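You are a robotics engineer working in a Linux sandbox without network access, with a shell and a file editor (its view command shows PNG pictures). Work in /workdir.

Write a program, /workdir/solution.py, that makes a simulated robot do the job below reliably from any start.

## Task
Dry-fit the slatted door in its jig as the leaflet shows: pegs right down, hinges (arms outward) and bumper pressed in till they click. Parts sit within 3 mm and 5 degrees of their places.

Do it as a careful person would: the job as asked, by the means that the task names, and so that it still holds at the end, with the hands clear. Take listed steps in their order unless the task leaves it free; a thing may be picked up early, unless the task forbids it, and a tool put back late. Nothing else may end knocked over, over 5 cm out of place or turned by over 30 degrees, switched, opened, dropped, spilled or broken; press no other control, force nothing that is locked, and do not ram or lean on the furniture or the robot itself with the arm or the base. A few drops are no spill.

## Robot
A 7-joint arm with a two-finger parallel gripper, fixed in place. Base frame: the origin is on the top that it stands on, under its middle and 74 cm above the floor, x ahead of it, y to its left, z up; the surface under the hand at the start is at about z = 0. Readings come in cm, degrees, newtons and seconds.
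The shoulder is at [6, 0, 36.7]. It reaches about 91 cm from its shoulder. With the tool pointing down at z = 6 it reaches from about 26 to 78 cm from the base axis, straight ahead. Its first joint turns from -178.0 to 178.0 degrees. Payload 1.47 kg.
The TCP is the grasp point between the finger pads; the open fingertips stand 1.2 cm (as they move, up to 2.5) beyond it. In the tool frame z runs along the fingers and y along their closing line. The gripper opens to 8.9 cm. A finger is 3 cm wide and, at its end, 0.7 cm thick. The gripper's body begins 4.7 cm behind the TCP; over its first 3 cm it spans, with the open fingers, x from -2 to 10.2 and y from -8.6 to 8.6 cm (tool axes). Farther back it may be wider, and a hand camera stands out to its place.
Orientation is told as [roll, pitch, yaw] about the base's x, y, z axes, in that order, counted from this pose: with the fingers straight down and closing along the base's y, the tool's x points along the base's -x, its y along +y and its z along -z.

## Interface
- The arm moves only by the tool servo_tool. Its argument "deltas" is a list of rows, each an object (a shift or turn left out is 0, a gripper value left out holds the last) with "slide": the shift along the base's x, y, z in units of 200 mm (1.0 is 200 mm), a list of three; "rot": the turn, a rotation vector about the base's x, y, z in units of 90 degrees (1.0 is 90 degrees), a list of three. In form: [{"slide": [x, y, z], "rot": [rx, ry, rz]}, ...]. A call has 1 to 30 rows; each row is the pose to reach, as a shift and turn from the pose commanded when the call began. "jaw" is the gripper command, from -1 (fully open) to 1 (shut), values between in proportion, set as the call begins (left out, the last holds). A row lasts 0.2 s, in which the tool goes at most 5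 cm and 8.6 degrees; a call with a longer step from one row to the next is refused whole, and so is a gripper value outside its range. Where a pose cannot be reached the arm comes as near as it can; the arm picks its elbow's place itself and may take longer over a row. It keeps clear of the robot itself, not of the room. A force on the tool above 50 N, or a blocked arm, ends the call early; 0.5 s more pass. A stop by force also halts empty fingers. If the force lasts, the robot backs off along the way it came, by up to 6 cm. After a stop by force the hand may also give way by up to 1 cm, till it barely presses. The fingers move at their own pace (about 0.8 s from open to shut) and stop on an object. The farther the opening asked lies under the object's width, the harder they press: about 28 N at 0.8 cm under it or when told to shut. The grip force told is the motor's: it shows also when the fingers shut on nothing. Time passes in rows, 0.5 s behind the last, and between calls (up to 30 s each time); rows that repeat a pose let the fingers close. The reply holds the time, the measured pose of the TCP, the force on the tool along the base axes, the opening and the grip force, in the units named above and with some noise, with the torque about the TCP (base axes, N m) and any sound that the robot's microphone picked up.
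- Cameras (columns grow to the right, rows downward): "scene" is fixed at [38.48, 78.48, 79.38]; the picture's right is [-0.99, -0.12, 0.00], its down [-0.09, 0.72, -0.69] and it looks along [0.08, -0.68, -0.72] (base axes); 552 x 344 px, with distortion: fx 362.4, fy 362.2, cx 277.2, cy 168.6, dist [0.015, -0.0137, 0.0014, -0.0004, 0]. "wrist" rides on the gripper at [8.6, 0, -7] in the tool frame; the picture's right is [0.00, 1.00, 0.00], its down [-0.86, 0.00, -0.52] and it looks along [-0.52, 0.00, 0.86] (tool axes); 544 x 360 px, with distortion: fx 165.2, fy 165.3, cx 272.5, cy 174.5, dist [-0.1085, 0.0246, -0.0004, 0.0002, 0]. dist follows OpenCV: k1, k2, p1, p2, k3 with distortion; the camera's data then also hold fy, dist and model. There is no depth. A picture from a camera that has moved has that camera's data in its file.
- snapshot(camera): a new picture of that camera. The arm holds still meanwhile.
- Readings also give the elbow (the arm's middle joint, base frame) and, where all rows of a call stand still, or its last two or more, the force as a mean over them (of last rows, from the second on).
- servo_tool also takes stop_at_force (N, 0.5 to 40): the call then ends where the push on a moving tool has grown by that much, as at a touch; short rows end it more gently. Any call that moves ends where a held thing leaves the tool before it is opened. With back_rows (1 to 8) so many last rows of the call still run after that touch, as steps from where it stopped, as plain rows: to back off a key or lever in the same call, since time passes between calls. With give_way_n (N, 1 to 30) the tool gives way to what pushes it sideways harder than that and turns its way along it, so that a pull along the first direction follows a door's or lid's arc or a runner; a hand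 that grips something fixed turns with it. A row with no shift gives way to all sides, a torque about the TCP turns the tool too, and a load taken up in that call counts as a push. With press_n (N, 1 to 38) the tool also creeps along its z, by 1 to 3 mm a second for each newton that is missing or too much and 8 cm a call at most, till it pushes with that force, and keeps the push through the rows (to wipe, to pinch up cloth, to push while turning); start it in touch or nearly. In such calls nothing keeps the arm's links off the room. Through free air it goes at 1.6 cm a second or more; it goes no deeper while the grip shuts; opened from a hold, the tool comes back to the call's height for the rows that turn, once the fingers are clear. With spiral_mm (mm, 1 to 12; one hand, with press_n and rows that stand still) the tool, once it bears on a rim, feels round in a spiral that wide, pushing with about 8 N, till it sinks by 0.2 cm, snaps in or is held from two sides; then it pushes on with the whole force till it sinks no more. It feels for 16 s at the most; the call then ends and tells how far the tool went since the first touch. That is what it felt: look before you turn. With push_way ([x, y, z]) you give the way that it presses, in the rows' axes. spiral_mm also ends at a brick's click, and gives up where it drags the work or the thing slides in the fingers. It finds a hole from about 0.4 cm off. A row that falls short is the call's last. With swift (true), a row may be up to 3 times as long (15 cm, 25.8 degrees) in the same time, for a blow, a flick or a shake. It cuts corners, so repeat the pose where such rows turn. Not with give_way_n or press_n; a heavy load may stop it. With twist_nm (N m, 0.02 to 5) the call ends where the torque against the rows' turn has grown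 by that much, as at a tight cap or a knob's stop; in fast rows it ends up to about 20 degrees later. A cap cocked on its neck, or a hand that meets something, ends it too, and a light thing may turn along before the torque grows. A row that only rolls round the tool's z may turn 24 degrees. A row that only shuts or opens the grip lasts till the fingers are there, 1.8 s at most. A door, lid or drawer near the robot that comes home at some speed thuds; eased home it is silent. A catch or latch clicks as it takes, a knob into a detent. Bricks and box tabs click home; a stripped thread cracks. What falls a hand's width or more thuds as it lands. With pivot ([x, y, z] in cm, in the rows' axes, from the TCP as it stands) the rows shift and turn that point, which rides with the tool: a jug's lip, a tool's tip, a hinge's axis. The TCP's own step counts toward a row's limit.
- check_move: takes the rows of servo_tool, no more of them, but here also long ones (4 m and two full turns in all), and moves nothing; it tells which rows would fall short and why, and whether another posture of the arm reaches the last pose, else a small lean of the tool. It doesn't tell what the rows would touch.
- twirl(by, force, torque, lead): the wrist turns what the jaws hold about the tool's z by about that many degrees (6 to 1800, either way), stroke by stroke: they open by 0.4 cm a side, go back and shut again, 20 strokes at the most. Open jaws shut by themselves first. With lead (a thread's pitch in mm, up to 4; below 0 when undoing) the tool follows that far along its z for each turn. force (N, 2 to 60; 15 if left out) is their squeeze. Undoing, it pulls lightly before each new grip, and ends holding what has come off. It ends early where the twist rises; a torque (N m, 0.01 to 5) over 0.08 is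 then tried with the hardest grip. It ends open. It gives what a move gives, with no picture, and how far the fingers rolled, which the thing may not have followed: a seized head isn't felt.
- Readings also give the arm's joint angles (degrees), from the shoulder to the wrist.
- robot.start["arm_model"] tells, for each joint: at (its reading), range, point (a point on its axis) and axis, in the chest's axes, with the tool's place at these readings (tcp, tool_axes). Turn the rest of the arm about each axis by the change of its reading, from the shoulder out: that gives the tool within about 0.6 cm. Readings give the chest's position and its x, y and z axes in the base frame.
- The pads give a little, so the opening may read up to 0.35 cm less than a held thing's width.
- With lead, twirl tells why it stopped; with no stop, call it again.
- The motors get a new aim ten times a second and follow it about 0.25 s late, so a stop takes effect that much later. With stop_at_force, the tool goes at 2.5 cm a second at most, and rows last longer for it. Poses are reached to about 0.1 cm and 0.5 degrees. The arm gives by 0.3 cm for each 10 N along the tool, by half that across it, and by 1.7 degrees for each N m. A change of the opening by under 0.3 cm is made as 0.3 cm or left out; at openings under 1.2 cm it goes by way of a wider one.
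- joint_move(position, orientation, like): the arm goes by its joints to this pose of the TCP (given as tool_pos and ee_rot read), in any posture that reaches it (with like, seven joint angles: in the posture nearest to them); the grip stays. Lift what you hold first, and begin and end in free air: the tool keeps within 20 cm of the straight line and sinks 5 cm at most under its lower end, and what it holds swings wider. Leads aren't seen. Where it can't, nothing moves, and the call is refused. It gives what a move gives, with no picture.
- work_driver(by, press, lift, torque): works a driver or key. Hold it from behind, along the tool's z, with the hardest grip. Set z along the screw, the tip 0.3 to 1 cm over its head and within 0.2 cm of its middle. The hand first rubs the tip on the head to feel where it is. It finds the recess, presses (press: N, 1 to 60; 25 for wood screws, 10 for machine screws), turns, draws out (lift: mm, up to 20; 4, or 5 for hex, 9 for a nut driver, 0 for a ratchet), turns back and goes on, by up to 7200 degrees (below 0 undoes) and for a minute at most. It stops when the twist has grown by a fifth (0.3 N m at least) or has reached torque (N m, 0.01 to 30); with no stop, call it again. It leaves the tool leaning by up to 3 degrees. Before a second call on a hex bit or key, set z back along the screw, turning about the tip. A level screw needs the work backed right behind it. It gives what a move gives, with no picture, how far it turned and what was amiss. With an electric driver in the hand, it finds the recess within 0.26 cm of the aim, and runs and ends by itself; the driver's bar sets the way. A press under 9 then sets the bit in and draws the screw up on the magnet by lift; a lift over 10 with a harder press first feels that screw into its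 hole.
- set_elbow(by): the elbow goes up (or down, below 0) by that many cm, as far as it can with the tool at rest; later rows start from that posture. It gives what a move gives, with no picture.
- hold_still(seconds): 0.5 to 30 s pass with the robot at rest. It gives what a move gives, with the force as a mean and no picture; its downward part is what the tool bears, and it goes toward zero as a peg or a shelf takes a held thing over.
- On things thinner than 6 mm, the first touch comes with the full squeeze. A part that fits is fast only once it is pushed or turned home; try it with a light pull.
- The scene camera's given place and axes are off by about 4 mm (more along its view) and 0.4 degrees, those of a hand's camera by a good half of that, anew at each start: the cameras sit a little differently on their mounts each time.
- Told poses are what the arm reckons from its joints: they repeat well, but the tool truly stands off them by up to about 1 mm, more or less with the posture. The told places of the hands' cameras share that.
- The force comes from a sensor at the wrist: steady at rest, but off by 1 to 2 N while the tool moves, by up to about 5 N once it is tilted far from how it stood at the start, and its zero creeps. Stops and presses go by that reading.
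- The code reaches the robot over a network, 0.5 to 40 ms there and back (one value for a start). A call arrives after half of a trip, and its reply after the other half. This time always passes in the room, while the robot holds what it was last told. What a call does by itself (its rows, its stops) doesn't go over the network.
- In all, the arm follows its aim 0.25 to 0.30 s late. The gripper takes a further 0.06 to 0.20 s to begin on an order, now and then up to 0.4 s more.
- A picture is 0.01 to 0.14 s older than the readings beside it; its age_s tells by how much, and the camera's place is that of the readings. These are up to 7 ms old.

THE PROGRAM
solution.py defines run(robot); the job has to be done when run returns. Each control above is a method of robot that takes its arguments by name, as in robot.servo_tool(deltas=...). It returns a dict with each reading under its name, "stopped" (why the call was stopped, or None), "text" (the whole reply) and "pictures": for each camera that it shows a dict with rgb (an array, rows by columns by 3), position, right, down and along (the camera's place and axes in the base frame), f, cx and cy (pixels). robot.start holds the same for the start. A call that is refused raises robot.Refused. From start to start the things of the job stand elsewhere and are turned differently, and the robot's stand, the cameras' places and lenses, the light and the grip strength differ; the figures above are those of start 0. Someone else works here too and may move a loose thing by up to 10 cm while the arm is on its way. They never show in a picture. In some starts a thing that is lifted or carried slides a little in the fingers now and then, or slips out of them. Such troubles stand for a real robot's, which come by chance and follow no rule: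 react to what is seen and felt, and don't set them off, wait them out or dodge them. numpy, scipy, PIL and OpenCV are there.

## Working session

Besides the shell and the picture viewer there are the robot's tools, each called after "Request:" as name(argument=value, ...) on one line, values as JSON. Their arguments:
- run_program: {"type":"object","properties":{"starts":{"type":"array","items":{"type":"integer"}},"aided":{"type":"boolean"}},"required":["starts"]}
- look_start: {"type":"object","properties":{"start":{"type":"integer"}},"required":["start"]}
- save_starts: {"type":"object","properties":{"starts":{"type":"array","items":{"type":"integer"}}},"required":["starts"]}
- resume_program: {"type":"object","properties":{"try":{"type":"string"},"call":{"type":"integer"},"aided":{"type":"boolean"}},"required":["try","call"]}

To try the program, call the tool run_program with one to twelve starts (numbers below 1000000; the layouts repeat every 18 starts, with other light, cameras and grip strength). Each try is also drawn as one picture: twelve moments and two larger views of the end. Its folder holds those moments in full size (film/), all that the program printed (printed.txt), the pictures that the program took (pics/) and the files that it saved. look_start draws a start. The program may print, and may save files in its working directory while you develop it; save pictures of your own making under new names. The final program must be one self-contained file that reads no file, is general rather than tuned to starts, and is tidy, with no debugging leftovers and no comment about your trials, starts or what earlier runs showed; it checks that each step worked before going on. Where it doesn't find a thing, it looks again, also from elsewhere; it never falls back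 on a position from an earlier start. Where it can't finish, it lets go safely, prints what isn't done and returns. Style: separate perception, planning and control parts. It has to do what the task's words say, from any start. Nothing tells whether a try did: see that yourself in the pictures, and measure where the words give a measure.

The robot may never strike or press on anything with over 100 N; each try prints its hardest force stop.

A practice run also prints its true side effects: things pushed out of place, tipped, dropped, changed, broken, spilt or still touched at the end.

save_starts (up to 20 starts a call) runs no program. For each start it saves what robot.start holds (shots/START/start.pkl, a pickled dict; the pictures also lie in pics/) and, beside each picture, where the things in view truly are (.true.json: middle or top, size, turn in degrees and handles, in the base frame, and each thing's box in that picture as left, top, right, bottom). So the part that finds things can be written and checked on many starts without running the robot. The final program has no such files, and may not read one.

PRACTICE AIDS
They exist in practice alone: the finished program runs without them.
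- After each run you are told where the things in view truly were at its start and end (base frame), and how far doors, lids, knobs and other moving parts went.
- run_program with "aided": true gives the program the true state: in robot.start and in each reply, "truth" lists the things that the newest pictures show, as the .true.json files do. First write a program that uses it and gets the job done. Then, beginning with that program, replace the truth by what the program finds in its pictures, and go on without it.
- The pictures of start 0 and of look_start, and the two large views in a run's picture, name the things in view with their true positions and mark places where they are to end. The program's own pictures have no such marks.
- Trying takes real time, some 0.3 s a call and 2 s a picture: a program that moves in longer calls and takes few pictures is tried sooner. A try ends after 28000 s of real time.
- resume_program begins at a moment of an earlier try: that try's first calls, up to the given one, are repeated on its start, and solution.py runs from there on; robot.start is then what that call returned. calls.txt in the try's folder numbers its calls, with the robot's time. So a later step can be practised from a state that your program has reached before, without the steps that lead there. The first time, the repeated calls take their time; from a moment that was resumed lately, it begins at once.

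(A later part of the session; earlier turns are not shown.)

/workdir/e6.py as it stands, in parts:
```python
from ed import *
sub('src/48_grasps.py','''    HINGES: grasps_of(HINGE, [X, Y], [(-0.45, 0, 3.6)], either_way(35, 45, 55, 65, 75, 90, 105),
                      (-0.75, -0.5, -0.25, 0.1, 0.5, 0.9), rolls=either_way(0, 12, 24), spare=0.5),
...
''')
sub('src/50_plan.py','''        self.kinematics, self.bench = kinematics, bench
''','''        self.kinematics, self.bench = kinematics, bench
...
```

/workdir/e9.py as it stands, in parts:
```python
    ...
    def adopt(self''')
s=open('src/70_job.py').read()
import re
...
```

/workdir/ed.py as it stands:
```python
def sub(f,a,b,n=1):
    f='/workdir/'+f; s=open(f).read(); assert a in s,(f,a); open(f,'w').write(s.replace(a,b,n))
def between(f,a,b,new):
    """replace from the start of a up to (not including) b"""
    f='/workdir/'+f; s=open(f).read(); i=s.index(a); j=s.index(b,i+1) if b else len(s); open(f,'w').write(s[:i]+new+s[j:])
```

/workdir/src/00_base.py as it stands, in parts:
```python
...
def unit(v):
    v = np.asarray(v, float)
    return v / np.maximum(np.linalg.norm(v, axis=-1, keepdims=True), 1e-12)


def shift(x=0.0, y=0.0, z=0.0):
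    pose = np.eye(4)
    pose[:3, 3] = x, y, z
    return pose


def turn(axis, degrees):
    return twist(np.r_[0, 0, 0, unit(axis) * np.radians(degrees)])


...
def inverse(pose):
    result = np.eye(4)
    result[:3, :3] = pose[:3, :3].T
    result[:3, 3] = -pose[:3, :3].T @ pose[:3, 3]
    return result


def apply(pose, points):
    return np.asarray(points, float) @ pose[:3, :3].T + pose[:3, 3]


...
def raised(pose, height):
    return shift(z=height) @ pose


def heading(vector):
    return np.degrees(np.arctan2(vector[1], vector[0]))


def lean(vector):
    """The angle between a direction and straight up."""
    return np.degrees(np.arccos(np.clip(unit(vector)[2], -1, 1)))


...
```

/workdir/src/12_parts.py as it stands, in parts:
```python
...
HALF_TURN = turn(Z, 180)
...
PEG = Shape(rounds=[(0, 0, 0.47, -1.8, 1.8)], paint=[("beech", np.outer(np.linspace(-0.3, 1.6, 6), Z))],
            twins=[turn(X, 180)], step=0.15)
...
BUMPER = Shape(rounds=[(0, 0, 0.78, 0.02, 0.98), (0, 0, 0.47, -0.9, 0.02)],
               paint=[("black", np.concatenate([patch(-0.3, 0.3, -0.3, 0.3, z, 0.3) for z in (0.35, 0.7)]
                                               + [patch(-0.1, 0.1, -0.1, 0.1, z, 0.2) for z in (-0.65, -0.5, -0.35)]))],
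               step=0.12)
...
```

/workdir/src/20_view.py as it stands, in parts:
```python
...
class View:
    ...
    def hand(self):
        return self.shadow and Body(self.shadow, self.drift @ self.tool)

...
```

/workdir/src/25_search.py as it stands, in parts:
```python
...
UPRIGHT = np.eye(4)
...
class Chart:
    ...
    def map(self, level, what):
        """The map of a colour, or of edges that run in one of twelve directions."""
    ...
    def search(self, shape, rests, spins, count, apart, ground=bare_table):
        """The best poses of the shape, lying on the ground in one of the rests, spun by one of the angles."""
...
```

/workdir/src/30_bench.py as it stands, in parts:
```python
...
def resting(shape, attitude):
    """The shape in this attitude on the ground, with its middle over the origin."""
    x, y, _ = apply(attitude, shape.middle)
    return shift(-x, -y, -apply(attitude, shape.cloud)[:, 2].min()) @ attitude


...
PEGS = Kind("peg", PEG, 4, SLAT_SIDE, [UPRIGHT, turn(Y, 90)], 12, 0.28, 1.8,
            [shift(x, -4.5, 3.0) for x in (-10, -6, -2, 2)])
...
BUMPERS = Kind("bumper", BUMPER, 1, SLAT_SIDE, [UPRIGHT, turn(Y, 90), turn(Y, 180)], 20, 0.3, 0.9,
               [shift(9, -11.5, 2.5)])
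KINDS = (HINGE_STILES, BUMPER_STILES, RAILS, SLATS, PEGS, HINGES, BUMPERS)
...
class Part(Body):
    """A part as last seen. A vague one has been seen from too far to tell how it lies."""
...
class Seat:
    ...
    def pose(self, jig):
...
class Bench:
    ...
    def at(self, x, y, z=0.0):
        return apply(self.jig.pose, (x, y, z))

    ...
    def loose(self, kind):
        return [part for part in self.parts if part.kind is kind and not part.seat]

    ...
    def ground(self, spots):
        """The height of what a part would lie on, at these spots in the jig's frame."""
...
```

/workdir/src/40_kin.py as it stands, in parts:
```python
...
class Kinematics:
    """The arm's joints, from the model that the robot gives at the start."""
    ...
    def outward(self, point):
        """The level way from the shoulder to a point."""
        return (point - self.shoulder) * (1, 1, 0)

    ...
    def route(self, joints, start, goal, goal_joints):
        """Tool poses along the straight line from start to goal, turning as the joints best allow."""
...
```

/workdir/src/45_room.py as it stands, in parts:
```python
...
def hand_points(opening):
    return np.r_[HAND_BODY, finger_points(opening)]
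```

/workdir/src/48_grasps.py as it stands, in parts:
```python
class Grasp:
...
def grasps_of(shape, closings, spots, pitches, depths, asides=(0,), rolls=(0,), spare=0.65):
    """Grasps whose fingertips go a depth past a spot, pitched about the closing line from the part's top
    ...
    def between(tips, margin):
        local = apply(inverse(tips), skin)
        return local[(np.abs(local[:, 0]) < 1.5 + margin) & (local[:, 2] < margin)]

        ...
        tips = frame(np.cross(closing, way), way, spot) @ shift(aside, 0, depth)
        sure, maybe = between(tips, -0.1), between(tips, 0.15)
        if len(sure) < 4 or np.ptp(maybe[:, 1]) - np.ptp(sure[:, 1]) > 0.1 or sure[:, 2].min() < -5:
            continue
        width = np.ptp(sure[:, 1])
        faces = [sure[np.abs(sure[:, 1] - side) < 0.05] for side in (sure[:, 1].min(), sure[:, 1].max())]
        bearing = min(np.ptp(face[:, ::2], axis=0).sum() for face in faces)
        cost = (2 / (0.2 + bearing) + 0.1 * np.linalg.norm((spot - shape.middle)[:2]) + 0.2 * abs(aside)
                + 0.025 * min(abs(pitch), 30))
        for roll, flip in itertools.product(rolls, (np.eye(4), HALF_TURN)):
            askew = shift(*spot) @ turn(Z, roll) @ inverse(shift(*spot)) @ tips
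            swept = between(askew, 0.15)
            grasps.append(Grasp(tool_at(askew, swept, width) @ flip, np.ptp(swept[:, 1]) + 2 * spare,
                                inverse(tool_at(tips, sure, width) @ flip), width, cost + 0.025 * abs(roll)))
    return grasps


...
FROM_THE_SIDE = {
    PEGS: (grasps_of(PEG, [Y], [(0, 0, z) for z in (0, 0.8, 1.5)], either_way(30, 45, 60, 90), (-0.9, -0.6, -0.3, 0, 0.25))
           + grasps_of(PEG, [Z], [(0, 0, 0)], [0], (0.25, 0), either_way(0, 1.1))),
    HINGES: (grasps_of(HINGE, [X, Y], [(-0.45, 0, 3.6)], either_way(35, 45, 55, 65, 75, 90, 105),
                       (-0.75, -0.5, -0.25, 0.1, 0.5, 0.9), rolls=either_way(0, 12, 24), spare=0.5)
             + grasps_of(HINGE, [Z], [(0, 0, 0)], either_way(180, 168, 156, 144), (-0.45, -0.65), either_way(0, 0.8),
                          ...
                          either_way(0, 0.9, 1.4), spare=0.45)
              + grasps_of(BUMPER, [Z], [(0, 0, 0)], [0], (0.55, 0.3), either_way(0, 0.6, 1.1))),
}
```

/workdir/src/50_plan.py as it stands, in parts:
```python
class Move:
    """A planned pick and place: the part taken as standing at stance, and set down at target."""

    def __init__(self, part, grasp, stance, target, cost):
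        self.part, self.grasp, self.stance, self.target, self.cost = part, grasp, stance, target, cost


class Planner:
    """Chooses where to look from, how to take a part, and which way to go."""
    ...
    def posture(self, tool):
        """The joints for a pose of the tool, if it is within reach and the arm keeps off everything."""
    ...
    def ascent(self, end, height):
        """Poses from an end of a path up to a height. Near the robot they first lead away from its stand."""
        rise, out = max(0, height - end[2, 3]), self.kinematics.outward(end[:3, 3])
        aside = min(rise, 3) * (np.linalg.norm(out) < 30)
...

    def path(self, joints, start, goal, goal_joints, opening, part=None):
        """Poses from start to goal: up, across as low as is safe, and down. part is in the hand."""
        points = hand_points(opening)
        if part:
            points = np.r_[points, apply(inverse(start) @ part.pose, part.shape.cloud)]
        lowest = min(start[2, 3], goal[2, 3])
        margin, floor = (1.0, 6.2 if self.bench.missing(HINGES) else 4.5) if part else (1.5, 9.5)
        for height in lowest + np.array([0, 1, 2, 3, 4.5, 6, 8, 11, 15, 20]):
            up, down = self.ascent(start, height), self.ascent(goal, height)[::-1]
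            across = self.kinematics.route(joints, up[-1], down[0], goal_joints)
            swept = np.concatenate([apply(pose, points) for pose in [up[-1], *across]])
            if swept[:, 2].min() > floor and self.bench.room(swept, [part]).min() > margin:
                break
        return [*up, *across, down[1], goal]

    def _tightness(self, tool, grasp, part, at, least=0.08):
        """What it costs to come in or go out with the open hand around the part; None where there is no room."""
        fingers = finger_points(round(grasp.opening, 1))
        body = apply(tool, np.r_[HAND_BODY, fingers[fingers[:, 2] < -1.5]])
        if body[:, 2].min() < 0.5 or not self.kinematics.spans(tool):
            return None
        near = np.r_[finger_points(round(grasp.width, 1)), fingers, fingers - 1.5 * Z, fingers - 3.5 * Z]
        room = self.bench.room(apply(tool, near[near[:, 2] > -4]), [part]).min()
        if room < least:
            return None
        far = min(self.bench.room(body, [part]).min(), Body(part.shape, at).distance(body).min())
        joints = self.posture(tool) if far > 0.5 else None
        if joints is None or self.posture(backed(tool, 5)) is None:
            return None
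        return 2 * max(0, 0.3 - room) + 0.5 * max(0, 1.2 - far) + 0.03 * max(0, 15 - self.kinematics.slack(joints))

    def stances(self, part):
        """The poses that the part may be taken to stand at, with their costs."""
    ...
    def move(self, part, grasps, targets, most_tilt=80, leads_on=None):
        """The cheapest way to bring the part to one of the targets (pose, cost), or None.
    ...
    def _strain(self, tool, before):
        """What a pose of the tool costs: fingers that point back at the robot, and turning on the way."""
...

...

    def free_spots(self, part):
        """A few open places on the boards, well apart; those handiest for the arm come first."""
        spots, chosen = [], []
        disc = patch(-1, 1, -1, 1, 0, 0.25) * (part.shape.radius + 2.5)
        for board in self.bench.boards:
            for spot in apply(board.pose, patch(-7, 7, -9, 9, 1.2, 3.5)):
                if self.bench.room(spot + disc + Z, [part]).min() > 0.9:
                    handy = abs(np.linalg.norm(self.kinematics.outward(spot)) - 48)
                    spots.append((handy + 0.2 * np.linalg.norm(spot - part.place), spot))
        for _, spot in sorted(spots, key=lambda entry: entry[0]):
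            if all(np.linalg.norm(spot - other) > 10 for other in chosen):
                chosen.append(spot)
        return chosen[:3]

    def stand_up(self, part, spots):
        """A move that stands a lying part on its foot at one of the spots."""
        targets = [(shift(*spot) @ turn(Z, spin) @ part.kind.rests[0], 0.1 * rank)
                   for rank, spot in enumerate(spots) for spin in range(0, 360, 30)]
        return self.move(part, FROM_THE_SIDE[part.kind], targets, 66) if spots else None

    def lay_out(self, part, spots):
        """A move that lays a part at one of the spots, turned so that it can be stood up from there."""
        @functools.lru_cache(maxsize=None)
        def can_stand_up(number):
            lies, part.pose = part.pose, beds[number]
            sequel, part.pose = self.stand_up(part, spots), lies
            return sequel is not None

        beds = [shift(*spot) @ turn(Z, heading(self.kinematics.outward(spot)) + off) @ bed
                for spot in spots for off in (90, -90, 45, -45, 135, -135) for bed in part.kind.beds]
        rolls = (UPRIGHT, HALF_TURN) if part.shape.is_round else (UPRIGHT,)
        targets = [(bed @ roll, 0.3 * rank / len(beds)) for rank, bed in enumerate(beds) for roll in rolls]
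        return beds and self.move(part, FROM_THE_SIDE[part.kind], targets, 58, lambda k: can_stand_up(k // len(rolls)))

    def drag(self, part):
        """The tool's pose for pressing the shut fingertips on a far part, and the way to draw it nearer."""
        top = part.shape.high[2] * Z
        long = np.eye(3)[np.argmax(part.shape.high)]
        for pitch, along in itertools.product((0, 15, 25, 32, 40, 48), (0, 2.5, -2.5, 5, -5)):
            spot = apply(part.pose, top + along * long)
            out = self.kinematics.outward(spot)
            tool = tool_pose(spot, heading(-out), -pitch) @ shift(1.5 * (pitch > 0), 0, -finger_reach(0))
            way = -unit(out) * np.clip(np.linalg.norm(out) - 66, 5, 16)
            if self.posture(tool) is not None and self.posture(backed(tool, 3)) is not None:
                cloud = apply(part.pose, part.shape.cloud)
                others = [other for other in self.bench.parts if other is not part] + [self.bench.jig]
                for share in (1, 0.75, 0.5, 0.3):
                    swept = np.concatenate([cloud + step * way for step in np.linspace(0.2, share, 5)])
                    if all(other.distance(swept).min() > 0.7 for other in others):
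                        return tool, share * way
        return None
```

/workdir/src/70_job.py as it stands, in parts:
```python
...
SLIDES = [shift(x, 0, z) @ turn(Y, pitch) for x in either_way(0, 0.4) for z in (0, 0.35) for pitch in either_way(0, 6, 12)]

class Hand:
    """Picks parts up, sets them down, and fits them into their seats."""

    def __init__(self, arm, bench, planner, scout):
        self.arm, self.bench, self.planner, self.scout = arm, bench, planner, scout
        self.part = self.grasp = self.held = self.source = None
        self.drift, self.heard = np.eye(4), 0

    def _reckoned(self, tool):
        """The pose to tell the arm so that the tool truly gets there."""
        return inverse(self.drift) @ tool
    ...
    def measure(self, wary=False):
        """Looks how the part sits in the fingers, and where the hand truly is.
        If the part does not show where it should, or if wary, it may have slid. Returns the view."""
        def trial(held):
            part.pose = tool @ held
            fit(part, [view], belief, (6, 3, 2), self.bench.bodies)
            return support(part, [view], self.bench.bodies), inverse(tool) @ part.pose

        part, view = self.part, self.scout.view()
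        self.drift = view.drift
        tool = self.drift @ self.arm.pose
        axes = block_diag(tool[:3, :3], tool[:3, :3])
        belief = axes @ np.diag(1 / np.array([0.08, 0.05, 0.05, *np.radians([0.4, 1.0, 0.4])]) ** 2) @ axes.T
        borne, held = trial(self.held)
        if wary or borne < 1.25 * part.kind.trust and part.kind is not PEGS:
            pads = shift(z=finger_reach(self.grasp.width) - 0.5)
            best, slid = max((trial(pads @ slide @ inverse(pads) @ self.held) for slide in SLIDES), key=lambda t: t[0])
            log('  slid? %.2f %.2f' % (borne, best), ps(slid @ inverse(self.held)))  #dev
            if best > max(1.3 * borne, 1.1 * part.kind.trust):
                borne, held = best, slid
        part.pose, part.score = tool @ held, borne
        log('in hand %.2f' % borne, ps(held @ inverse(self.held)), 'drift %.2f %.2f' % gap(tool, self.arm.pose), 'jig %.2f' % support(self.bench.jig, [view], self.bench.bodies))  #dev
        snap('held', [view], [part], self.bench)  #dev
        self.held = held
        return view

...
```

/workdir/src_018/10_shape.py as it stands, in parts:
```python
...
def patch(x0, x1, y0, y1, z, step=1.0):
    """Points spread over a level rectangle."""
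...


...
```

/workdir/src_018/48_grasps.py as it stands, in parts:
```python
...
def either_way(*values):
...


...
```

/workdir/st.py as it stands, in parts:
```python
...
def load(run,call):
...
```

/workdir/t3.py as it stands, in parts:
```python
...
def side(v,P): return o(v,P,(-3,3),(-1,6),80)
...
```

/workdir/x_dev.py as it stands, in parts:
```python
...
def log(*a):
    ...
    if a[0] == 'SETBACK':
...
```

```bash
cd /workdir && cat src/40_kin.py; sed -n 1,60p src/10_shape.py; sed -n 1,200p runs/026_start25/log.txt | grep -E "^(3[4-9]|4[0-9]|5[0-9]) " | cut -c1-170 | head -30
```

```text
# ======================================================================================
# Planning: what the arm can reach, and with how much room
# ======================================================================================

FINGERS_DOWN = turn(Y, 180)


def tool_pose(place, facing, pitch=0.0):
    """The tool at a place, its camera looking toward a heading, its fingers swung that way by pitch."""
    return shift(*place) @ turn(Z, facing) @ turn(Y, -pitch) @ FINGERS_DOWN


def backed(tool, distance):
    return tool @ shift(z=-distance)


class Kinematics:
    """The arm's joints, from the model that the robot gives at the start."""

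    def __init__(self, start):
        model = start["arm_model"]
        chest = frame(start["chest axes"][0], start["chest axes"][2], start["chest position"])
        self.zero, self.limits = np.array(model["at"]), np.array(model["range"])
        self.points = apply(chest, model["point"])
        self.axes = unit(np.array(model["axis"]) @ chest[:3, :3].T)
        self.tool = chest @ frame(model["tool_axes"][0], model["tool_axes"][2], model["tcp"])
        self.shoulder = self.points[1]

    def outward(self, point):
        """The level way from the shoulder to a point."""
        return (point - self.shoulder) * (1, 1, 0)

    def chain(self, joints):
        """The tool's pose, and each joint's place and axis."""
        rotation, offset = np.eye(3), np.zeros(3)
        points, axes = np.zeros((7, 3)), np.zeros((7, 3))
        for k, angle in enumerate(np.radians(joints - self.zero)):
            points[k], axes[k] = rotation @ self.points[k] + offset, rotation @ self.axes[k]
            rotation = rotation @ cv2.Rodrigues(self.axes[k] * angle)[0]
            offset = points[k] - rotation @ self.points[k]
        pose = shift(*offset)
        pose[:3, :3] = rotation
        return pose @ self.tool, points, axes

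    def solve(self, pose, seed):
        """The joints near the seed that reach the pose with the elbow's swing held, or None."""
        joints = np.array(seed, float)
        for _ in range(60):
            tool, points, axes = self.chain(joints)
            error = np.r_[pose[:3, 3] - tool[:3, 3], 20 * cv2.Rodrigues(pose[:3, :3] @ tool[:3, :3].T)[0].ravel()]
            if np.abs(error).max() < 0.02:
                return joints
            rates = np.r_[np.cross(axes, tool[:3, 3] - points).T, 20 * axes.T]
            rates[:, 2] = 0
            step = np.degrees(rates.T @ np.linalg.solve(rates @ rates.T + 0.3 * np.eye(6), error))
            joints += step / max(1, np.abs(step).max() / 20)
            joints[3] = max(joints[3], 24)
        return None

    def slack(self, joints):
        """By how many degrees the joints stay inside their ranges."""
        margins = np.minimum(joints - self.limits[:, 0], self.limits[:, 1] - joints)
        return min((margins - (0, 0, 0, 0, 10, 0, 10)).min() - 2, joints[3] - 32)

    def _to_wrist(self, pose):
        return pose[:3, 3] - 24.7 * pose[:3, 2] - self.shoulder

    def spans(self, pose):
        """Whether the arm is long enough for the pose."""
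        return np.linalg.norm(self._to_wrist(pose)) < 72.6

    def posture(self, pose):
        """The joints that reach the pose with the elbow up and the wrist twisted least, or None."""
        if not self.spans(pose):
            return None
        bearing = heading(self._to_wrist(pose))
        spin = wrap(bearing - heading(pose[:3, 1]) - 90)
        for wrist in (0, 70, -70):
            joints = self.solve(pose, (bearing, 25, 0, 115, wrist, 40, spin - wrist))
            if joints is not None:
                joints[4:] = wrap(joints[4:])
                if self.slack(joints) > 0 and abs(joints[4]) < 135:
                    return joints
        return None

    def route(self, joints, start, goal, goal_joints):
        """Tool poses along the straight line from start to goal, turning as the joints best allow."""
        count = int(max(np.abs(goal_joints - joints).max() / 5, gap(start, goal)[0] / 2.5, 1))
        shares = np.arange(1, count + 1) / count
        rough = [self.chain(joints + share * (goal_joints - joints))[0] for share in np.r_[0, shares]]
        swept = sum(np.degrees(difference(b, a)[5]) for a, b in zip(rough, rough[1:]))
        whole = goal[:3, :3] @ start[:3, :3].T
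        spin = np.degrees(np.arctan2(whole[1, 0] - whole[0, 1], whole[0, 0] + whole[1, 1]))
        spin += 360 * np.round((swept - spin) / 360)
        rest = difference(turn(Z, -spin) @ goal, start)[3:]
        nearest = min(26, *(np.linalg.norm(self.outward(end[:3, 3])) for end in (start, goal)))
        poses = []
        for share in shares:
            pose = turn(Z, share * spin) @ twist(np.r_[0, 0, 0, share * rest]) @ start
            pose[:3, 3] = start[:3, 3] + share * (goal[:3, 3] - start[:3, 3])
            out = self.outward(pose[:3, 3])
            pose[:3, 3] += unit(out) * max(0, nearest - np.linalg.norm(out))
            poses.append(pose)
        return poses


# ======================================================================================
# Perception: the shapes of the things
# ======================================================================================

def patch(x0, x1, y0, y1, z, step=1.0):
    """Points spread over a level rectangle."""
    xs, ys = (np.linspace(a, b, int(abs(b - a) / step) + 1) for a, b in ((x0, x1), (y0, y1)))
    return np.array([(x, y, z) for x in xs for y in ys])


def box_points(box, step):
    """Points spread over a box's faces."""
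    axes = [np.linspace(a, b, int(np.ceil(abs(b - a) / step)) + 1) for a, b in np.reshape(box, (3, 2))]
    grid = np.stack(np.meshgrid(*axes), -1).reshape(-1, 3)
    return grid[((grid == grid.min(0)) | (grid == grid.max(0))).any(1)]


class Solid:
    """A union of boxes (x0, x1, y0, y1, z0, z1) and upright cylinders (x, y, radius, z0, z1),
    less the bores, which are given like the cylinders."""

    def __init__(self, boxes=(), rounds=(), bores=()):
        self.boxes = np.sort(np.array(boxes, float).reshape(-1, 3, 2), axis=2)
        self.rounds, self.bores = (np.array(each, float).reshape(-1, 5) for each in (rounds, bores))
        bounds = [*self.boxes, *([(x - r, x + r), (y - r, y + r), (a, b)] for x, y, r, a, b in self.rounds)]
        self.low, self.high = np.min(bounds, axis=(0, 2)), np.max(bounds, axis=(0, 2))
        self.corners = np.array(list(itertools.product(*zip(self.low, self.high))))
        self.middle, self.radius = (self.low + self.high) / 2, np.linalg.norm(self.high - self.low) / 2

    def distance(self, points):
        """Each point's distance from the solid; below zero inside."""
        def nearest(over):
            each = np.linalg.norm(np.maximum(over, 0), axis=-1) + np.minimum(over.max(-1), 0)
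            return each.min(1, initial=np.inf)

        def over_rounds(x, y, radius, low, high):
            radial = np.hypot(points[:, :1] - x, points[:, 1:2] - y) - radius
            return np.stack([radial, np.maximum(low - points[:, 2:], points[:, 2:] - high)], -1)

        over_boxes = np.maximum(self.boxes[:, :, 0] - points[:, None], points[:, None] - self.boxes[:, :, 1])
        whole = np.minimum(nearest(over_boxes), nearest(over_rounds(*self.rounds.T)))
        return np.maximum(whole, -nearest(over_rounds(*self.bores.T[:4], np.inf)))

    def skin(self, step):
        """Points spread over the solid's faces."""
        pieces = [box_points(box, step) for box in self.boxes]
        for x, y, radius, low, high in self.rounds:
            angles = np.radians(np.arange(0, 360, 15))
            ring = np.c_[x + radius * np.cos(angles), y + radius * np.sin(angles), 0 * angles]
            pieces += [ring + z * Z for z in np.linspace(low, high, int((high - low) / step) + 2)]
        return np.concatenate(pieces)

    def hides(self, points, eye):
        """Whether the solid lies between each point and the eye."""
        ray = eye - points
        ray = np.where(np.abs(ray) < 1e-9, 1e-9, ray)
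        hidden = np.zeros(len(points), bool)
        a, b = (self.low - points) / ray, (self.high - points) / ray
        near = np.maximum(np.minimum(a, b).max(1), 0) < np.minimum(np.maximum(a, b).min(1), 1)
        if not near.any():
35 gripped 4.99 of 5.00 [-0.05  0.3   1.47] off 0.07 0.25
38   slid? 0.24 0.28 [-0.39 0.02 -0.00 | 0.0 0.1 0.5]
38 in hand 0.24 [0.01 0.02 0.02 | 0.0 0.3 0.5] drift 0.05 0.03 jig 0.57
40   lowered True [0.04 0.05 0.32 | 0.2 -0.4 -0.2] [0.5 0.4 0.6] [-0.12, 0.17, -0.13]
41   spiral 0.14 [-1.6   1.63  6.34] None
45   home? hinge stile 0.00 False [0.00 0.00 0.00 | 0.0 0.0 0.0] 0.00
49   home? hinge stile 0.00 False [0.00 0.00 0.00 | 0.0 0.0 0.0] 0.00
49 SETBACK the hinge stile is not as it was seen
54 inspect hinge stile 0.61(-9.5,2.9,3.3 T2) 0.16(-9.6,7.5,3.2 T3) 0.11(-9.5,-1.7,3.0 T2)
```

View /workdir/runs/026_start25/s0455_bumper.jpg

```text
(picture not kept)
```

```bash
cd /workdir && ls shots | tr '\n' ' '; ls runs/026_start22/s0*done.jpg runs/026_start22/*.pkl 2>/dev/null | tail -3; cat > cov.py <<'E'
from st import *
def setup(run,call,start):
    b,V,F=load(run,call)
    st=pickle.load(open('shots/%d/start.pkl'%start,'rb'))
    return b,Planner(Kinematics(st),b)
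def sample(b,kind,rng,region,rest=None,roll_on=0.6):
    while True:
        x,y=rng.uniform(*region[:2]),rng.uniform(*region[2:])
        r=rest if rest is not None else kind.rests[1]
        local=shift(x,y)@turn(Z,rng.uniform(0,360))@r
        h=b.ground(np.array([[x,y]]))[0]
        p=Part(kind,b.jig.pose@raised(local,h))
        room=lambda: b.room(apply(p.pose,p.shape.cloud)+0.1*Z,[p]).min()
        if room()<0.02 or room()>0.2: continue
        if rest is None and rng.random()<roll_on and kind.shape.is_round:
            d=unit(np.cross(p.pose[:3,2],Z))*0.05
            for _ in range(120):
                old=p.pose; p.pose=shift(*d)@old
                if room()<0.02 or b.ground(apply(inverse(b.jig.pose),p.middle)[None,:2])[0]!=h or apply(inverse(b.jig.pose),p.middle)[1]<-20: p.pose=old; break
        return p
def trial(b,pl,p):
    b.parts.append(p); t=time.time()
    spots=pl.free_spots(p); m=pl.stand_up(p,spots); how='S'
    if not m: m=pl.lay_out(p,spots); how='L' if m else '-'
    if not m and hasattr(pl,'rake'):
        if pl.rake(p): how='R'
    b.parts.remove(p)
    return how,m,time.time()-t
if __name__=='__main__':
    run,call,start,kn,n=sys.argv[1],int(sys.argv[2]),int(sys.argv[3]),sys.argv[4],int(sys.argv[5])
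    b,pl=setup(run,call,start); kind={k.name:k for k in KINDS}[kn]
    b.parts=[p for p in b.parts if p.seat or p.kind is not kind]
    rng=np.random.default_rng(1)
    for name,region,rest in [('slat side',(15,44,-20,15),None),('door',(-13,14,-19,17),None)]+([('head',(15,44,-20,15),kind.rests[2])] if kind is BUMPERS else []):
        o='';T=0;bad=[]
        for i in range(n):
            p=sample(b,kind,rng,region,rest); how,m,t=trial(b,pl,p); o+=how; T+=t
            if how=='-': bad.append('(%.1f,%.1f,%.1f h%.0f)'%(*apply(inverse(b.jig.pose),p.middle),heading((inverse(b.jig.pose)@p.pose)[:3,2])))
        print(name,o,'%.1fs'%(T/n),' '.join(bad[:8]),flush=True)
E
python3 cov.py 026_start22 517 4 bumper 24 & python3 cov.py 026_start41 450 5 bumper 24 > /tmp/b.txt; wait; cat /tmp/b.txt
```

```text
0 1 10 1000 11 12 13 14 15 16 17 18 19 2 20 27 3 33 34 4 45 5 51 6 7 8 9 runs/026_start22/s0607.pkl
runs/026_start22/s0613.pkl
runs/026_start22/s0621.pkl
slat side LLLLLSLLLLLLLSLLLLLLLLSL 3.1s 
door LLLLLLLSSSLLSLSSSLSLLLLS 3.0s 
head ------------------------ 0.8s (21.3,-5.5,3.5 h171) (40.7,-8.9,3.5 h21) (39.0,-17.8,0.9 h66) (42.9,6.4,2.1 h142) (40.4,-5.3,2.1 h61) (41.9,1.8,2.1 h77) (18.3,-3.7,3.5 h66) (33.3,1.6,2.1 h29)
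slat side -SLLLLL-LLLLLSLLLLLLLLLL 4.5s (29.8,13.3,2.0 h52) (19.5,15.9,2.0 h-174)
door LLLLLLLSLLLLSLLLLSSLL-LL 4.3s (9.8,14.8,4.6 h8)
head ------------------------ 0.7s (33.9,1.2,2.1 h75) (27.5,4.0,2.1 h95) (26.2,-19.3,0.9 h83) (21.3,-5.5,3.5 h148) (40.7,-8.9,3.5 h73) (39.0,-17.8,0.9 h85) (42.9,6.4,2.1 h126) (40.4,-5.3,2.1 h83)
```

```bash
cd /workdir && head -22 runs/026_start25/log.txt | cut -c1-200; ls runs/026_start25/s00[0-5]*.jpg
```

```text
29 stock hinge stile 0.69(-29.1,1.5,2.1 T0) 0.00(-21.1,1.1,2.1 T1) 0.00(-21.3,-3.0,2.1 T1) 0.00(-20.8,5.3,2.1 T1) 0.00(-29.3,-2.6,2.1 T0) 0.00(-21.5,-7.2,2.2 T1)
29 stock bumper stile 0.67(-21.1,1.1,2.1 T0) 0.36(-20.9,5.3,2.1 T1) 0.35(-21.3,-3.0,2.1 T1) 0.30(-21.5,-7.2,2.2 T1) 0.20(-44.5,3.5,1.3 T1) 0.00(-37.2,0.5,2.0 T2)
29 stock rail 0.72(-36.8,4.0,2.2 T0) 0.66(-44.3,4.4,2.2 T0) 0.33(-36.9,1.0,2.2 T0) 0.29(-44.1,7.3,2.2 T0) 0.29(-36.6,7.0,2.1 T0) 0.19(-44.6,-1.2,2.1 T0) 0.18(-40.6,5.0,2.1 T0)
29 stock slat 0.67(20.0,7.2,1.8 T1) 0.65(35.0,7.2,1.7 T2) 0.65(30.0,7.2,1.8 T2) 0.63(40.0,7.0,1.9 T2) 0.62(25.0,7.2,1.8 T2) 0.33(25.1,1.9,1.8 T2) 0.26(30.0,2.0,1.8 T2) 0.24(20.1,2.0,1.8 T1) 0.22(35.0,
29 stock bumper 0.68(35.2,-18.2,1.2 T179) 0.10(35.0,-16.5,2.1 T4) 0.10(32.7,8.9,2.3 T8) 0.09(22.2,-17.1,0.8 T91) 0.06(30.4,18.8,0.8 T5) 0.04(33.5,-17.8,0.7 T88)
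29 jig [48.89 7.75 0.10 | -0.1 0.0 135.0] mount [0.03 0.17 0.32 | -0.1 -0.1 0.1] ['[30.04 -0.09 0.02 | -0.1 -0.1 -0.1]', '[-27.19 1.57 -0.10 | 0.1 -0.0 -2.5]']
29    hinge stile 0.69(-29.1,1.5,2.1 T0)
29    bumper stile 0.67(-21.1,1.1,2.1 T0)
29    rail 0.72(-36.8,4.0,2.1 T0) 0.66(-44.3,4.4,2.1 T0)
29    slat 0.67(20.0,7.2,1.8 T0) 0.65(35.1,7.1,1.8 T0) 0.65(30.0,7.2,1.8 T0) 0.63(40.1,7.1,1.8 T0) 0.62(25.0,7.2,1.8 T0)
29    peg 0.58(20.0,-4.6,3.0 T0) 0.57(24.0,-4.6,3.0 T0) 0.58(28.0,-4.6,3.0 T0) 0.56(32.1,-4.5,3.0 T0)
29    hinge 0.59(22.7,-11.6,4.6 T0) 0.46(31.7,-11.6,4.6 T0)
29    bumper 0.68(35.2,-18.2,1.2 T179)
29 MOVE hinge stile 0.64 [-29.08 1.54 4.37 | -180.0 0.0 86.9]
33 last look hinge stile 0.80 moved 0.06 0.1
35 gripped 4.99 of 5.00 [-0.05  0.3   1.47] off 0.07 0.25
38   slid? 0.24 0.28 [-0.39 0.02 -0.00 | 0.0 0.1 0.5]
38 in hand 0.24 [0.01 0.02 0.02 | 0.0 0.3 0.5] drift 0.05 0.03 jig 0.57
40   lowered True [0.04 0.05 0.32 | 0.2 -0.4 -0.2] [0.5 0.4 0.6] [-0.12, 0.17, -0.13]
41   spiral 0.14 [-1.6   1.63  6.34] None
45   home? hinge stile 0.00 False [0.00 0.00 0.00 | 0.0 0.0 0.0] 0.00
49   home? hinge stile 0.00 False [0.00 0.00 0.00 | 0.0 0.0 0.0] 0.00
runs/026_start25/s0033_last.jpg
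runs/026_start25/s0038_held.jpg
runs/026_start25/s0045_check.jpg
runs/026_start25/s0049_check.jpg
runs/026_start25/s0054_hinge_stile.jpg
```

View /workdir/runs/026_start25/s0038_held.jpg

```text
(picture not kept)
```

```bash
cd /workdir && python3 - <<'E'
import glob,re,collections
D=collections.defaultdict(list)
for f in glob.glob('runs/02[2-6]*/log.txt'):
    k=None
    for l in open(f):
        m=re.search(r'last look ([a-z ]+) 0',l)
        if m: k=m.group(1)
        m=re.search(r'in hand ([0-9.]+)',l)
        if m: D[k].append(float(m.group(1)))
for k,v in D.items(): v.sort(); print(k,len(v),v[:7],v[len(v)//2])
E
python3 - <<'E'
import sys; sys.path.insert(0,'/workdir')
from ed import *
between('src/50_plan.py','''    def path(self''','''    def _tightness''','''    def path(self, joints, start, goal, goal_joints, opening, part=None):
        """Poses from start to goal: up, across as low as is safe, and down. part is in the hand."""
        def is_clear(*poses):
            swept = np.concatenate([apply(pose, points) for pose in poses])
            return swept[:, 2].min() > floor and self.bench.room(swept, [part]).min() > margin

        points, margin, floor = hand_points(opening), 1.5, 9.5
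        if part:
            points = np.r_[points, apply(inverse(start) @ part.pose, part.shape.cloud)]
            margin, floor = 1.0, 6.2 if any(map(self.bench.missing, KINDS)) else 3.0 if part.kind.is_small else 4.5
        lowest = min(start[2, 3], goal[2, 3])
        for height in lowest + np.array([0, 1, 2, 3, 4.5, 6, 8, 11, 15, 20]):
            up, down = self.ascent(start, height), self.ascent(goal, height)[::-1]
            across = [up[1], *self.kinematics.route(joints, up[1], down[0], goal_joints)]
            if is_clear(*across):
                break
        if part and part.kind.is_small:
            across = sagging(across, up[0][2, 3], down[1][2, 3], is_clear)
        return [up[0], *across, down[1], goal]

''')
sub('src/50_plan.py','''class Move:''','''def sagging(poses, first, last, is_clear):
    """A level way, lowered wherever there is room, but not under the heights of its ends."""
    heights = np.array([pose[2, 3] for pose in poses])
    spare = heights - np.linspace(first, last, len(poses))
    for k, pose in enumerate(poses):
        spare[k] = next((drop - 1 for drop in np.arange(1, spare[k] + 1) if not is_clear(raised(pose, -drop))), spare[k])
    steps = np.maximum(np.abs(np.subtract.outer(*[np.arange(len(poses))] * 2)) - 1, 0)
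    return [raised(pose, -drop) for pose, drop in zip(poses, np.maximum((spare + 2 * steps).min(1), 0))]


class Move:''')
between('src/50_plan.py','''    def free_spots''','''    def drag(''','''    def free_spots(self, part):
        """On each board the two open places that are handiest for the arm, with what it costs to go there."""
        chosen, disc = [], patch(-1, 1, -1, 1, 0, 0.25) * (part.shape.radius + 2.5)
        for board in self.bench.boards:
            spots = [spot for spot in apply(board.pose, patch(-7, 7, -9, 9, 1.2, 3.5))
                     if self.bench.room(spot + disc + Z, [part]).min() > 0.9]
            spots.sort(key=lambda spot: abs(np.linalg.norm(self.kinematics.outward(spot)) - 48)
                       + 0.2 * np.linalg.norm(spot - part.place))
            chosen += spots[:1] + [spot for spot in spots if np.linalg.norm(spot - spots[0]) > 8][:1]
        return [(spot, np.linalg.norm(spot - part.place) / 60) for spot in chosen]

    def stand_up(self, part, spots):
        """A move that stands a lying part on its foot at one of the spots."""
        targets = [(shift(*spot) @ turn(Z, spin) @ part.kind.rests[0], cost)
                   for spot, cost in spots for spin in range(0, 360, 30)]
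        return spots and self.move(part, FROM_THE_SIDE[part.kind], targets, 66)

    def lay_out(self, part, spots):
        """A move that lays a part at one of the spots, turned so that it can be stood up from there.
        A bumper that stands on its head is let go leaning so far that it tips onto its side."""
        @functools.lru_cache(maxsize=None)
        def can_stand_up(number):
            place, bed, _ = beds[number]
            lies, part.pose = part.pose, place @ bed
            sequel, part.pose = self.stand_up(part, self._nearest(spots, place)), lies
            return bool(sequel)

        beds = [(shift(*spot) @ turn(Z, heading(self.kinematics.outward(spot)) + off), bed, cost + abs(abs(off) - 90) / 400)
                for spot, cost in spots for off in range(-135, 181, 45) for bed in part.kind.beds]
        tipping = part.kind is BUMPERS and lean(part.pose[:3, 2]) > 150
        rolls = (UPRIGHT, HALF_TURN) if part.shape.is_round else (UPRIGHT,)
        targets = [(place @ (resting(BUMPER, turn(Y, 118)) if tipping else bed) @ roll, cost)
                   for place, bed, cost in beds for roll in rolls]
        return beds and self.move(part, FROM_THE_SIDE[part.kind], targets, 66 if tipping else 58,
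                                  lambda k: can_stand_up(k // len(rolls)))

''')
sub('src/50_plan.py','self._nearest(spots, place)','spots')
sub('src/48_grasps.py','''              + grasps_of(BUMPER, [Z], [(0, 0, 0)], [0], (0.55, 0.3), either_way(0, 0.6, 1.1))),''',
'''              + grasps_of(BUMPER, [Y], [(0, 0, 0.5)], either_way(170, 180), (0.3, 0.05), either_way(0.9))
              + grasps_of(BUMPER, [Z], [(0, 0, 0)], [0], (0.55, 0.3), either_way(0, 0.6, 1.1))),''')
sub('src/70_job.py','''            best, slid = max((trial(pads @ slide @ inverse(pads) @ self.held) for slide in SLIDES), key=lambda t: t[0])
''','''            slides = SLIDES if part.kind.is_small else SLIDES + LONG_SLIDES
            best, slid = max((trial(pads @ slide @ inverse(pads) @ self.held) for slide in slides), key=lambda t: t[0])
''')
sub('src/70_job.py','''

class Hand:''','''LONG_SLIDES = [shift(x) for x in either_way(*np.arange(0.8, 6, 0.4))]


class Hand:''')
E
cd /workdir; python3 cov.py 026_start22 517 4 bumper 24 & python3 cov.py 026_start41 450 5 bumper 24 > /tmp/b.txt; wait; cat /tmp/b.txt
```

```text
hinge stile 9 [0.24, 0.75, 0.77, 0.8, 0.82, 0.83, 0.85] 0.82
bumper stile 8 [0.7, 0.73, 0.77, 0.8, 0.81, 0.83, 0.86] 0.81
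rail 17 [0.8, 0.81, 0.81, 0.82, 0.83, 0.85, 0.86] 0.86
peg 43 [0.0, 0.1, 0.11, 0.12, 0.16, 0.17, 0.18] 0.33
slat 40 [0.34, 0.47, 0.52, 0.53, 0.54, 0.55, 0.56] 0.63
hinge 31 [0.34, 0.39, 0.39, 0.45, 0.46, 0.48, 0.5] 0.57
bumper 14 [0.07, 0.41, 0.45, 0.48, 0.51, 0.51, 0.52] 0.53
slat side LLLLLSLLLLLLLSLLLLLLLLSL 7.3s 
door LLLLLLLSSSLLSLSSSLSLLLLS 5.8s 
head LL-LLLLL------LLL-L---LL 4.0s (39.0,-17.8,0.9 h66) (38.4,7.5,2.1 h-60) (34.4,4.3,2.1 h95) (15.7,-17.7,0.9 h-27) (33.7,13.1,2.1 h145) (36.9,-17.7,0.9 h95) (23.0,-0.7,2.1 h-168) (16.9,-18.2,0.9 h109)
slat side -SLLLLL-LLLLLSLLLLLLLLL- 11.2s (29.8,13.3,2.0 h52) (19.5,15.9,2.0 h-174) (26.7,14.6,2.0 h88)
door LLLLLLLSLLLLSLLLLSSLL-LL 7.2s (9.8,14.8,4.6 h8)
head --L-L-------------L-L--- 3.9s (33.9,1.2,2.1 h75) (27.5,4.0,2.1 h95) (21.3,-5.5,3.5 h148) (39.0,-17.8,0.9 h85) (42.9,6.4,2.1 h126) (40.4,-5.3,2.1 h83) (41.9,1.8,2.1 h89) (18.3,-3.7,3.5 h85)
```

```bash
cd /workdir && cat > t60.py <<'E'
from cov import *
for run,call,start in (('026_start22',517,4),('026_start41',450,5)):
    b,pl=setup(run,call,start)
    b.parts=[p for p in b.parts if p.seat or p.kind is not BUMPERS]
    p=Part(BUMPERS,b.jig.pose@shift(38.4,7.5,1.2)@BUMPERS.rests[2]); b.parts.append(p)
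    spots=pl.free_spots(p)
    G=[g for g in FROM_THE_SIDE[BUMPERS] if g.held[2,2]>0.95]
    print(len(G),[(round(g.cost,1),round(g.width,2)) for g in G[::2]])
    for spot,c in spots:
        o=''
        for off in range(-180,180,30):
            place=shift(*spot)@turn(Z,heading(pl.kinematics.outward(spot))+off)
            t=place@resting(BUMPER,turn(Y,118))
            ok=sum(pl._tightness(t@r@inverse(g.held),g,p,t@r) is not None for g in G for r in (UPRIGHT,HALF_TURN) if lean(-(t@r@inverse(g.held))[:3,2])<66)
            old=p.pose; p.pose=place@BUMPERS.beds[0]; s=bool(pl.stand_up(p,spots)); p.pose=old
            o+=' %d:%d%s'%(off,ok,'S' if s else '-')
        print(apply(inverse(b.jig.pose),spot).round(),round(np.linalg.norm(pl.kinematics.outward(spot))),o,flush=True)
E
python3 t60.py
```

```text
32 [(np.float64(2.5), np.float64(1.56)), (np.float64(2.5), np.float64(1.56)), (np.float64(2.9), np.float64(1.56)), (np.float64(2.9), np.float64(1.56)), (np.float64(2.3), np.float64(1.56)), (np.float64(2.3), np.float64(1.56)), (np.float64(2.8), np.float64(1.56)), (np.float64(2.8), np.float64(1.56)), (np.float64(2.3), np.float64(1.56)), (np.float64(2.3), np.float64(1.56)), (np.float64(2.8), np.float64(1.56)), (np.float64(2.8), np.float64(1.56)), (np.float64(2.5), np.float64(1.56)), (np.float64(2.5), np.float64(1.56)), (np.float64(2.9), np.float64(1.56)), (np.float64(2.9), np.float64(1.56))]
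[37.  2.  1.] 41  -180:0- -150:0- -120:12- -90:4- -60:0- -30:0- 0:0- 30:4- 60:0S 90:4S 120:4- 150:0-
[27.  5.  1.] 35  -180:0- -150:0- -120:0- -90:0- -60:0- -30:0- 0:0- 30:0- 60:0- 90:0- 120:0- 150:0-
[-30.   8.   1.] 64  -180:0- -150:0- -120:0- -90:4- -60:12- -30:4- 0:4- 30:0- 60:0- 90:0- 120:0S 150:0S
[-30.  -2.   1.] 70  -180:0S -150:0S -120:0S -90:0- -60:4- -30:12- 0:12- 30:12- 60:12- 90:0- 120:0S 150:0-
32 [(np.float64(2.5), np.float64(1.56)), (np.float64(2.5), np.float64(1.56)), (np.float64(2.9), np.float64(1.56)), (np.float64(2.9), np.float64(1.56)), (np.float64(2.3), np.float64(1.56)), (np.float64(2.3), np.float64(1.56)), (np.float64(2.8), np.float64(1.56)), (np.float64(2.8), np.float64(1.56)), (np.float64(2.3), np.float64(1.56)), (np.float64(2.3), np.float64(1.56)), (np.float64(2.8), np.float64(1.56)), (np.float64(2.8), np.float64(1.56)), (np.float64(2.5), np.float64(1.56)), (np.float64(2.5), np.float64(1.56)), (np.float64(2.9), np.float64(1.56)), (np.float64(2.9), np.float64(1.56))]
[37.  5.  1.] 23  -180:0- -150:0- -120:0- -90:0- -60:0- -30:0- 0:0- 30:0- 60:0- 90:0- 120:0- 150:0-
[26.  5.  1.] 19  -180:0- -150:0- -120:0- -90:0- -60:0- -30:0- 0:0- 30:0- 60:0- 90:0- 120:0- 150:0-
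[-31.  11.   1.] 56  -180:0- -150:0- -120:0- -90:12- -60:12- -30:4- 0:12- 30:0- 60:0- 90:0S 120:0S 150:0S
[-31.   0.   1.] 60  -180:0S -150:0- -120:0- -90:12- -60:12- -30:8- 0:4- 30:4- 60:4- 90:4S 120:0S 150:0S
```

```bash
cd /workdir && python3 - <<'E'
from ed import *
sub('src/50_plan.py','''        return beds and self.move(part, FROM_THE_SIDE[part.kind], targets, 66 if tipping else 58,
                                  lambda k: can_stand_up(k // len(rolls)))
''','''        plan = functools.partial(self.move, part, FROM_THE_SIDE[part.kind], targets, 66 if tipping else 58)
        return beds and (plan(lambda k: can_stand_up(k // len(rolls))) or plan())
''')
sub('src/48_grasps.py','''                + 0.025 * min(abs(pitch), 30))''','''                + 0.025 * min(abs(pitch), 30) + (spare < 0.4))''')
sub('src/48_grasps.py','''           + grasps_of(PEG, [Z], [(0, 0, 0)], [0], (0.25, 0), either_way(0, 1.1))),''','''           + grasps_of(PEG, [Z], [(0, 0, 0)], [0], (0.25, 0), either_way(0, 1.1))
           + grasps_of(PEG, [Y], [(0, 0, z) for z in either_way(0, 1.5)], [90], (0.25,), spare=0.25)),''')
sub('src/48_grasps.py','''              + grasps_of(BUMPER, [Z], [(0, 0, 0)], [0], (0.55, 0.3), either_way(0, 0.6, 1.1))),''','''              + grasps_of(BUMPER, [Z], [(0, 0, 0)], [0], (0.55, 0.3), either_way(0, 0.6, 1.1))
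              + grasps_of(BUMPER, [Y], [(0, 0, 0.5)], [90], (0.35,), either_way(0, 0.6, 1.3), spare=0.22)
              + grasps_of(BUMPER, [Z], [(0, 0, 0)], [0], (0.3,), either_way(0, 0.6, 1.3), spare=0.22)),''')
E
cat > t61.py <<'E'
from cov import *
def takeable(pl,p):
    for g in sorted(FROM_THE_SIDE[p.kind],key=lambda g:g.cost):
        for s,c in pl.stances(p):
            if lean(-(s@g.entry)[:3,2])<70 and pl._tightness(s@g.entry,g,p,s) is not None: return True
    return False
if __name__=='__main__':
  if sys.argv[1]=='b':
    b,pl=setup('026_start22',556,4); _,_,F=load('026_start22',556); p=b.loose(BUMPERS)[0]; print(rel(b,p)); b.parts.remove(p); print(trial(b,pl,p)[::2])
    kind=BUMPERS
  else:
    f=[f for f in sorted(glob.glob('runs/026_start22/s*.pkl')) if pickle.load(open(f,'rb'))['name']=='done'][4]
    b,pl=setup('026_start22',int(f[-8:-4]),4); kind=PEGS
  rng=np.random.default_rng(2)
  for region in [(15,44,-20,15),(-13,14,-19,17)]:
    bad=[]
    for i in range(100):
        p=sample(b,kind,rng,region,None,0.8); b.parts.append(p)
        if not takeable(pl,p): bad.append('(%.1f,%.1f,%.1f h%.0f)'%(*apply(inverse(b.jig.pose),p.middle),heading((inverse(b.jig.pose)@p.pose)[:3,2])))
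        b.parts.remove(p)
    print(kind.name,len(bad),' '.join(bad[:14]),flush=True)
E
python3 t61.py b & python3 t61.py p > /tmp/b.txt; wait; cat /tmp/b.txt
```

```text
peg 18 (32.9,5.3,1.7 h68) (29.4,-11.3,3.0 h125) (14.5,-17.6,0.5 h-107) (32.9,-2.3,1.7 h-13) (19.4,-0.5,1.7 h-83) (15.4,7.6,0.5 h-98) (23.4,5.0,1.7 h85) (37.3,-17.0,0.5 h-164) (23.0,-0.5,1.7 h73) (43.6,-9.2,0.5 h-95) (15.7,-18.3,0.5 h-123) (28.5,1.9,1.7 h93) (26.8,4.8,1.7 h-97) (40.6,-17.0,0.5 h165)
peg 10 (5.1,-9.3,3.0 h27) (6.3,-1.0,3.0 h40) (5.6,9.4,3.0 h158) (-6.3,-5.1,3.0 h-42) (-6.0,-1.0,3.0 h-54) (-5.9,-4.5,3.0 h-67) (6.5,9.5,3.0 h114) (0.2,10.5,3.0 h-167) (-6.3,-3.5,3.0 h-81) (-4.8,-10.2,3.0 h-32)Traceback (most recent call last):
  File "/workdir/t61.py", line 9, in <module>
    b,pl=setup('026_start22',556,4); _,_,F=load('026_start22',556); p=b.loose(BUMPERS)[0]; print(rel(b,p)); b.parts.remove(p); print(trial(b,pl,p)[::2])
                                                                      ~~~~~~~~~~~~~~~~^^^
IndexError: list index out of range
```

```bash
cd /workdir && sed -i 's/p=b.loose(BUMPERS)\[0\]; print(rel(b,p)); b.parts.remove(p);/p=F[0]; print(rel(b,p));/' t61.py && (python3 t61.py b & python3 cov.py 026_start41 450 5 bumper 10 > /tmp/b.txt; wait; cat /tmp/b.txt)
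```

```text
[36.39 -6.47 1.94 | -68.28 80.82 116.37]
('L', 8.537076711654663)
bumper 6 (37.9,-7.3,2.0 h-39) (15.4,7.6,0.8 h-98) (15.1,10.2,0.8 h-16) (29.5,-2.0,2.0 h47) (16.1,11.7,0.8 h85) (31.8,-1.8,2.0 h-57)
bumper 1 (-11.3,-6.0,4.6 h-32)
slat side -SLLLLL-LL 10.8s (29.8,13.3,2.0 h52) (19.5,15.9,2.0 h-174)
door L-LLSLLLLS 6.1s (9.6,11.5,4.6 h-44)
head --L------- 4.4s (22.4,-17.4,0.9 h112) (37.1,4.4,2.1 h91) (28.2,0.5,2.1 h-175) (36.1,-7.2,2.1 h145) (23.2,-9.0,3.5 h122) (31.7,14.0,2.1 h-164) (37.9,6.6,2.1 h170) (41.6,4.1,2.1 h154)
```

```bash
cd /workdir && python3 - <<'E'
from ed import *
between('src/50_plan.py','''    def move(self''','''    def _strain''','''    def move(self, part, grasps, targets, most_tilt=80, leads_on=None):
        """The cheapest way to bring the part to one of the targets (pose, cost), or None.
        leads_on tells, by a target's number, whether it is of any use."""
        def end(grasp, k):
            return targets[k][0] @ inverse(grasp.held)

        def can_turn_to(grasp, k):
            key = k, *grasp.held[:3, :3].round(2).flat
            if key not in reached:
                reached[key] = self.posture(end(grasp, k)) is not None
            return reached[key]

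        best, tried, reached = None, 0, {}
        failed = [grasp for grasp in self.failed_grasps if grasp in grasps]
        ways = [(grasp.cost + cost + sum(map(grasp.is_like, failed)), grasp, stance)
                for grasp in grasps for stance, cost in self.stances(part)
                if lean(-(stance @ grasp.entry)[:3, 2]) < 70]
        downward, useful = np.array([target[2, :3] for target, _ in targets]), np.ones(len(targets), bool)
        for least, grasp, stance in sorted(ways, key=lambda way: way[0]):
            if tried > 24 or best and (least > best.cost or tried > 8):
                break
            tool = stance @ grasp.entry
            fitting = np.flatnonzero(useful & (-downward @ grasp.held[2, :3] > np.cos(np.radians(most_tilt))))
            taking = self._tightness(tool, grasp, part, stance) if len(fitting) else None
            if taking is None:
                continue
            ends = sorted((targets[k][1] + self._strain(end(grasp, k), tool), k) for k in fitting)
            for cost, k in itertools.islice(((cost, k) for cost, k in ends if can_turn_to(grasp, k)), 12):
                leaving = self._tightness(end(grasp, k), grasp, part, targets[k][0])
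                if leaving is not None and leads_on:
                    useful[k] = leads_on(k)
                if leaving is not None and useful[k]:
                    tried += 1
                    cost += least + taking + leaving
                    if not best or cost < best.cost:
                        best = Move(part, grasp, stance, targets[k][0], cost)
                    break
        return best

''')
E
python3 cov.py 026_start22 517 4 bumper 10 & python3 cov.py 026_start41 450 5 bumper 10 > /tmp/b.txt; wait; cat /tmp/b.txt
```

```text
slat side LLLLLSLLLL 8.3s 
door LLLLSLLLSS 4.4s 
head LLLL-L--L- 4.7s (36.1,-7.2,2.1 h168) (31.7,14.0,2.1 h-114) (37.9,6.6,2.1 h-159) (23.6,6.9,2.1 h-175)
slat side -SLLLLL-LL 10.6s (29.8,13.3,2.0 h52) (19.5,15.9,2.0 h-174)
door L-LLSLLLLS 6.2s (9.6,11.5,4.6 h-44)
head --L-----L- 3.9s (22.4,-17.4,0.9 h112) (37.1,4.4,2.1 h91) (28.2,0.5,2.1 h-175) (36.1,-7.2,2.1 h145) (23.2,-9.0,3.5 h122) (31.7,14.0,2.1 h-164) (37.9,6.6,2.1 h170) (23.6,6.9,2.1 h158)
```

```bash
cd /workdir && cat > t62.py <<'E'
from cov import *
b,pl=setup('026_start22',517,4)
b.parts=[p for p in b.parts if p.seat or p.kind is not BUMPERS]
for x,y in ((37.9,6.6),(31.7,14),(23.6,6.9)):
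    p=Part(BUMPERS,b.jig.pose@shift(x,y,1.2)@BUMPERS.rests[2]); b.parts.append(p)
    G=[g for g in FROM_THE_SIDE[BUMPERS] if g.held[2,2]>0.95]
    print(sum(pl._tightness(s@g.entry,g,p,s) is not None for g in G for s,c in pl.stances(p)),[apply(inverse(b.jig.pose),s).round() for s,c in pl.free_spots(p)])
    n=[0,0]; old=pl._tightness
    def T(tool,grasp,part,at,**k):
        r=old(tool,grasp,part,at,**k)
        if lean(at[:3,2])<150: n[r is not None]+=1
        return r
    pl._tightness=T; m=pl.lay_out(p,pl.free_spots(p)); print(n,m); pl._tightness=old
    b.parts.remove(p)
E
python3 t62.py
```

```text
92 [array([37.,  2.,  1.]), array([27.,  5.,  1.]), array([-30.,   8.,   1.]), array([-30.,  -2.,   1.])]
[2280, 0] None
43 [array([37.,  2.,  1.]), array([27.,  5.,  1.]), array([-30.,   8.,   1.]), array([-30.,  -2.,   1.])]
[1008, 0] None
86 [array([37.,  2.,  1.]), array([23.,  5.,  1.]), array([-30.,   8.,   1.]), array([-30.,  -2.,   1.])]
[1968, 0] None
```

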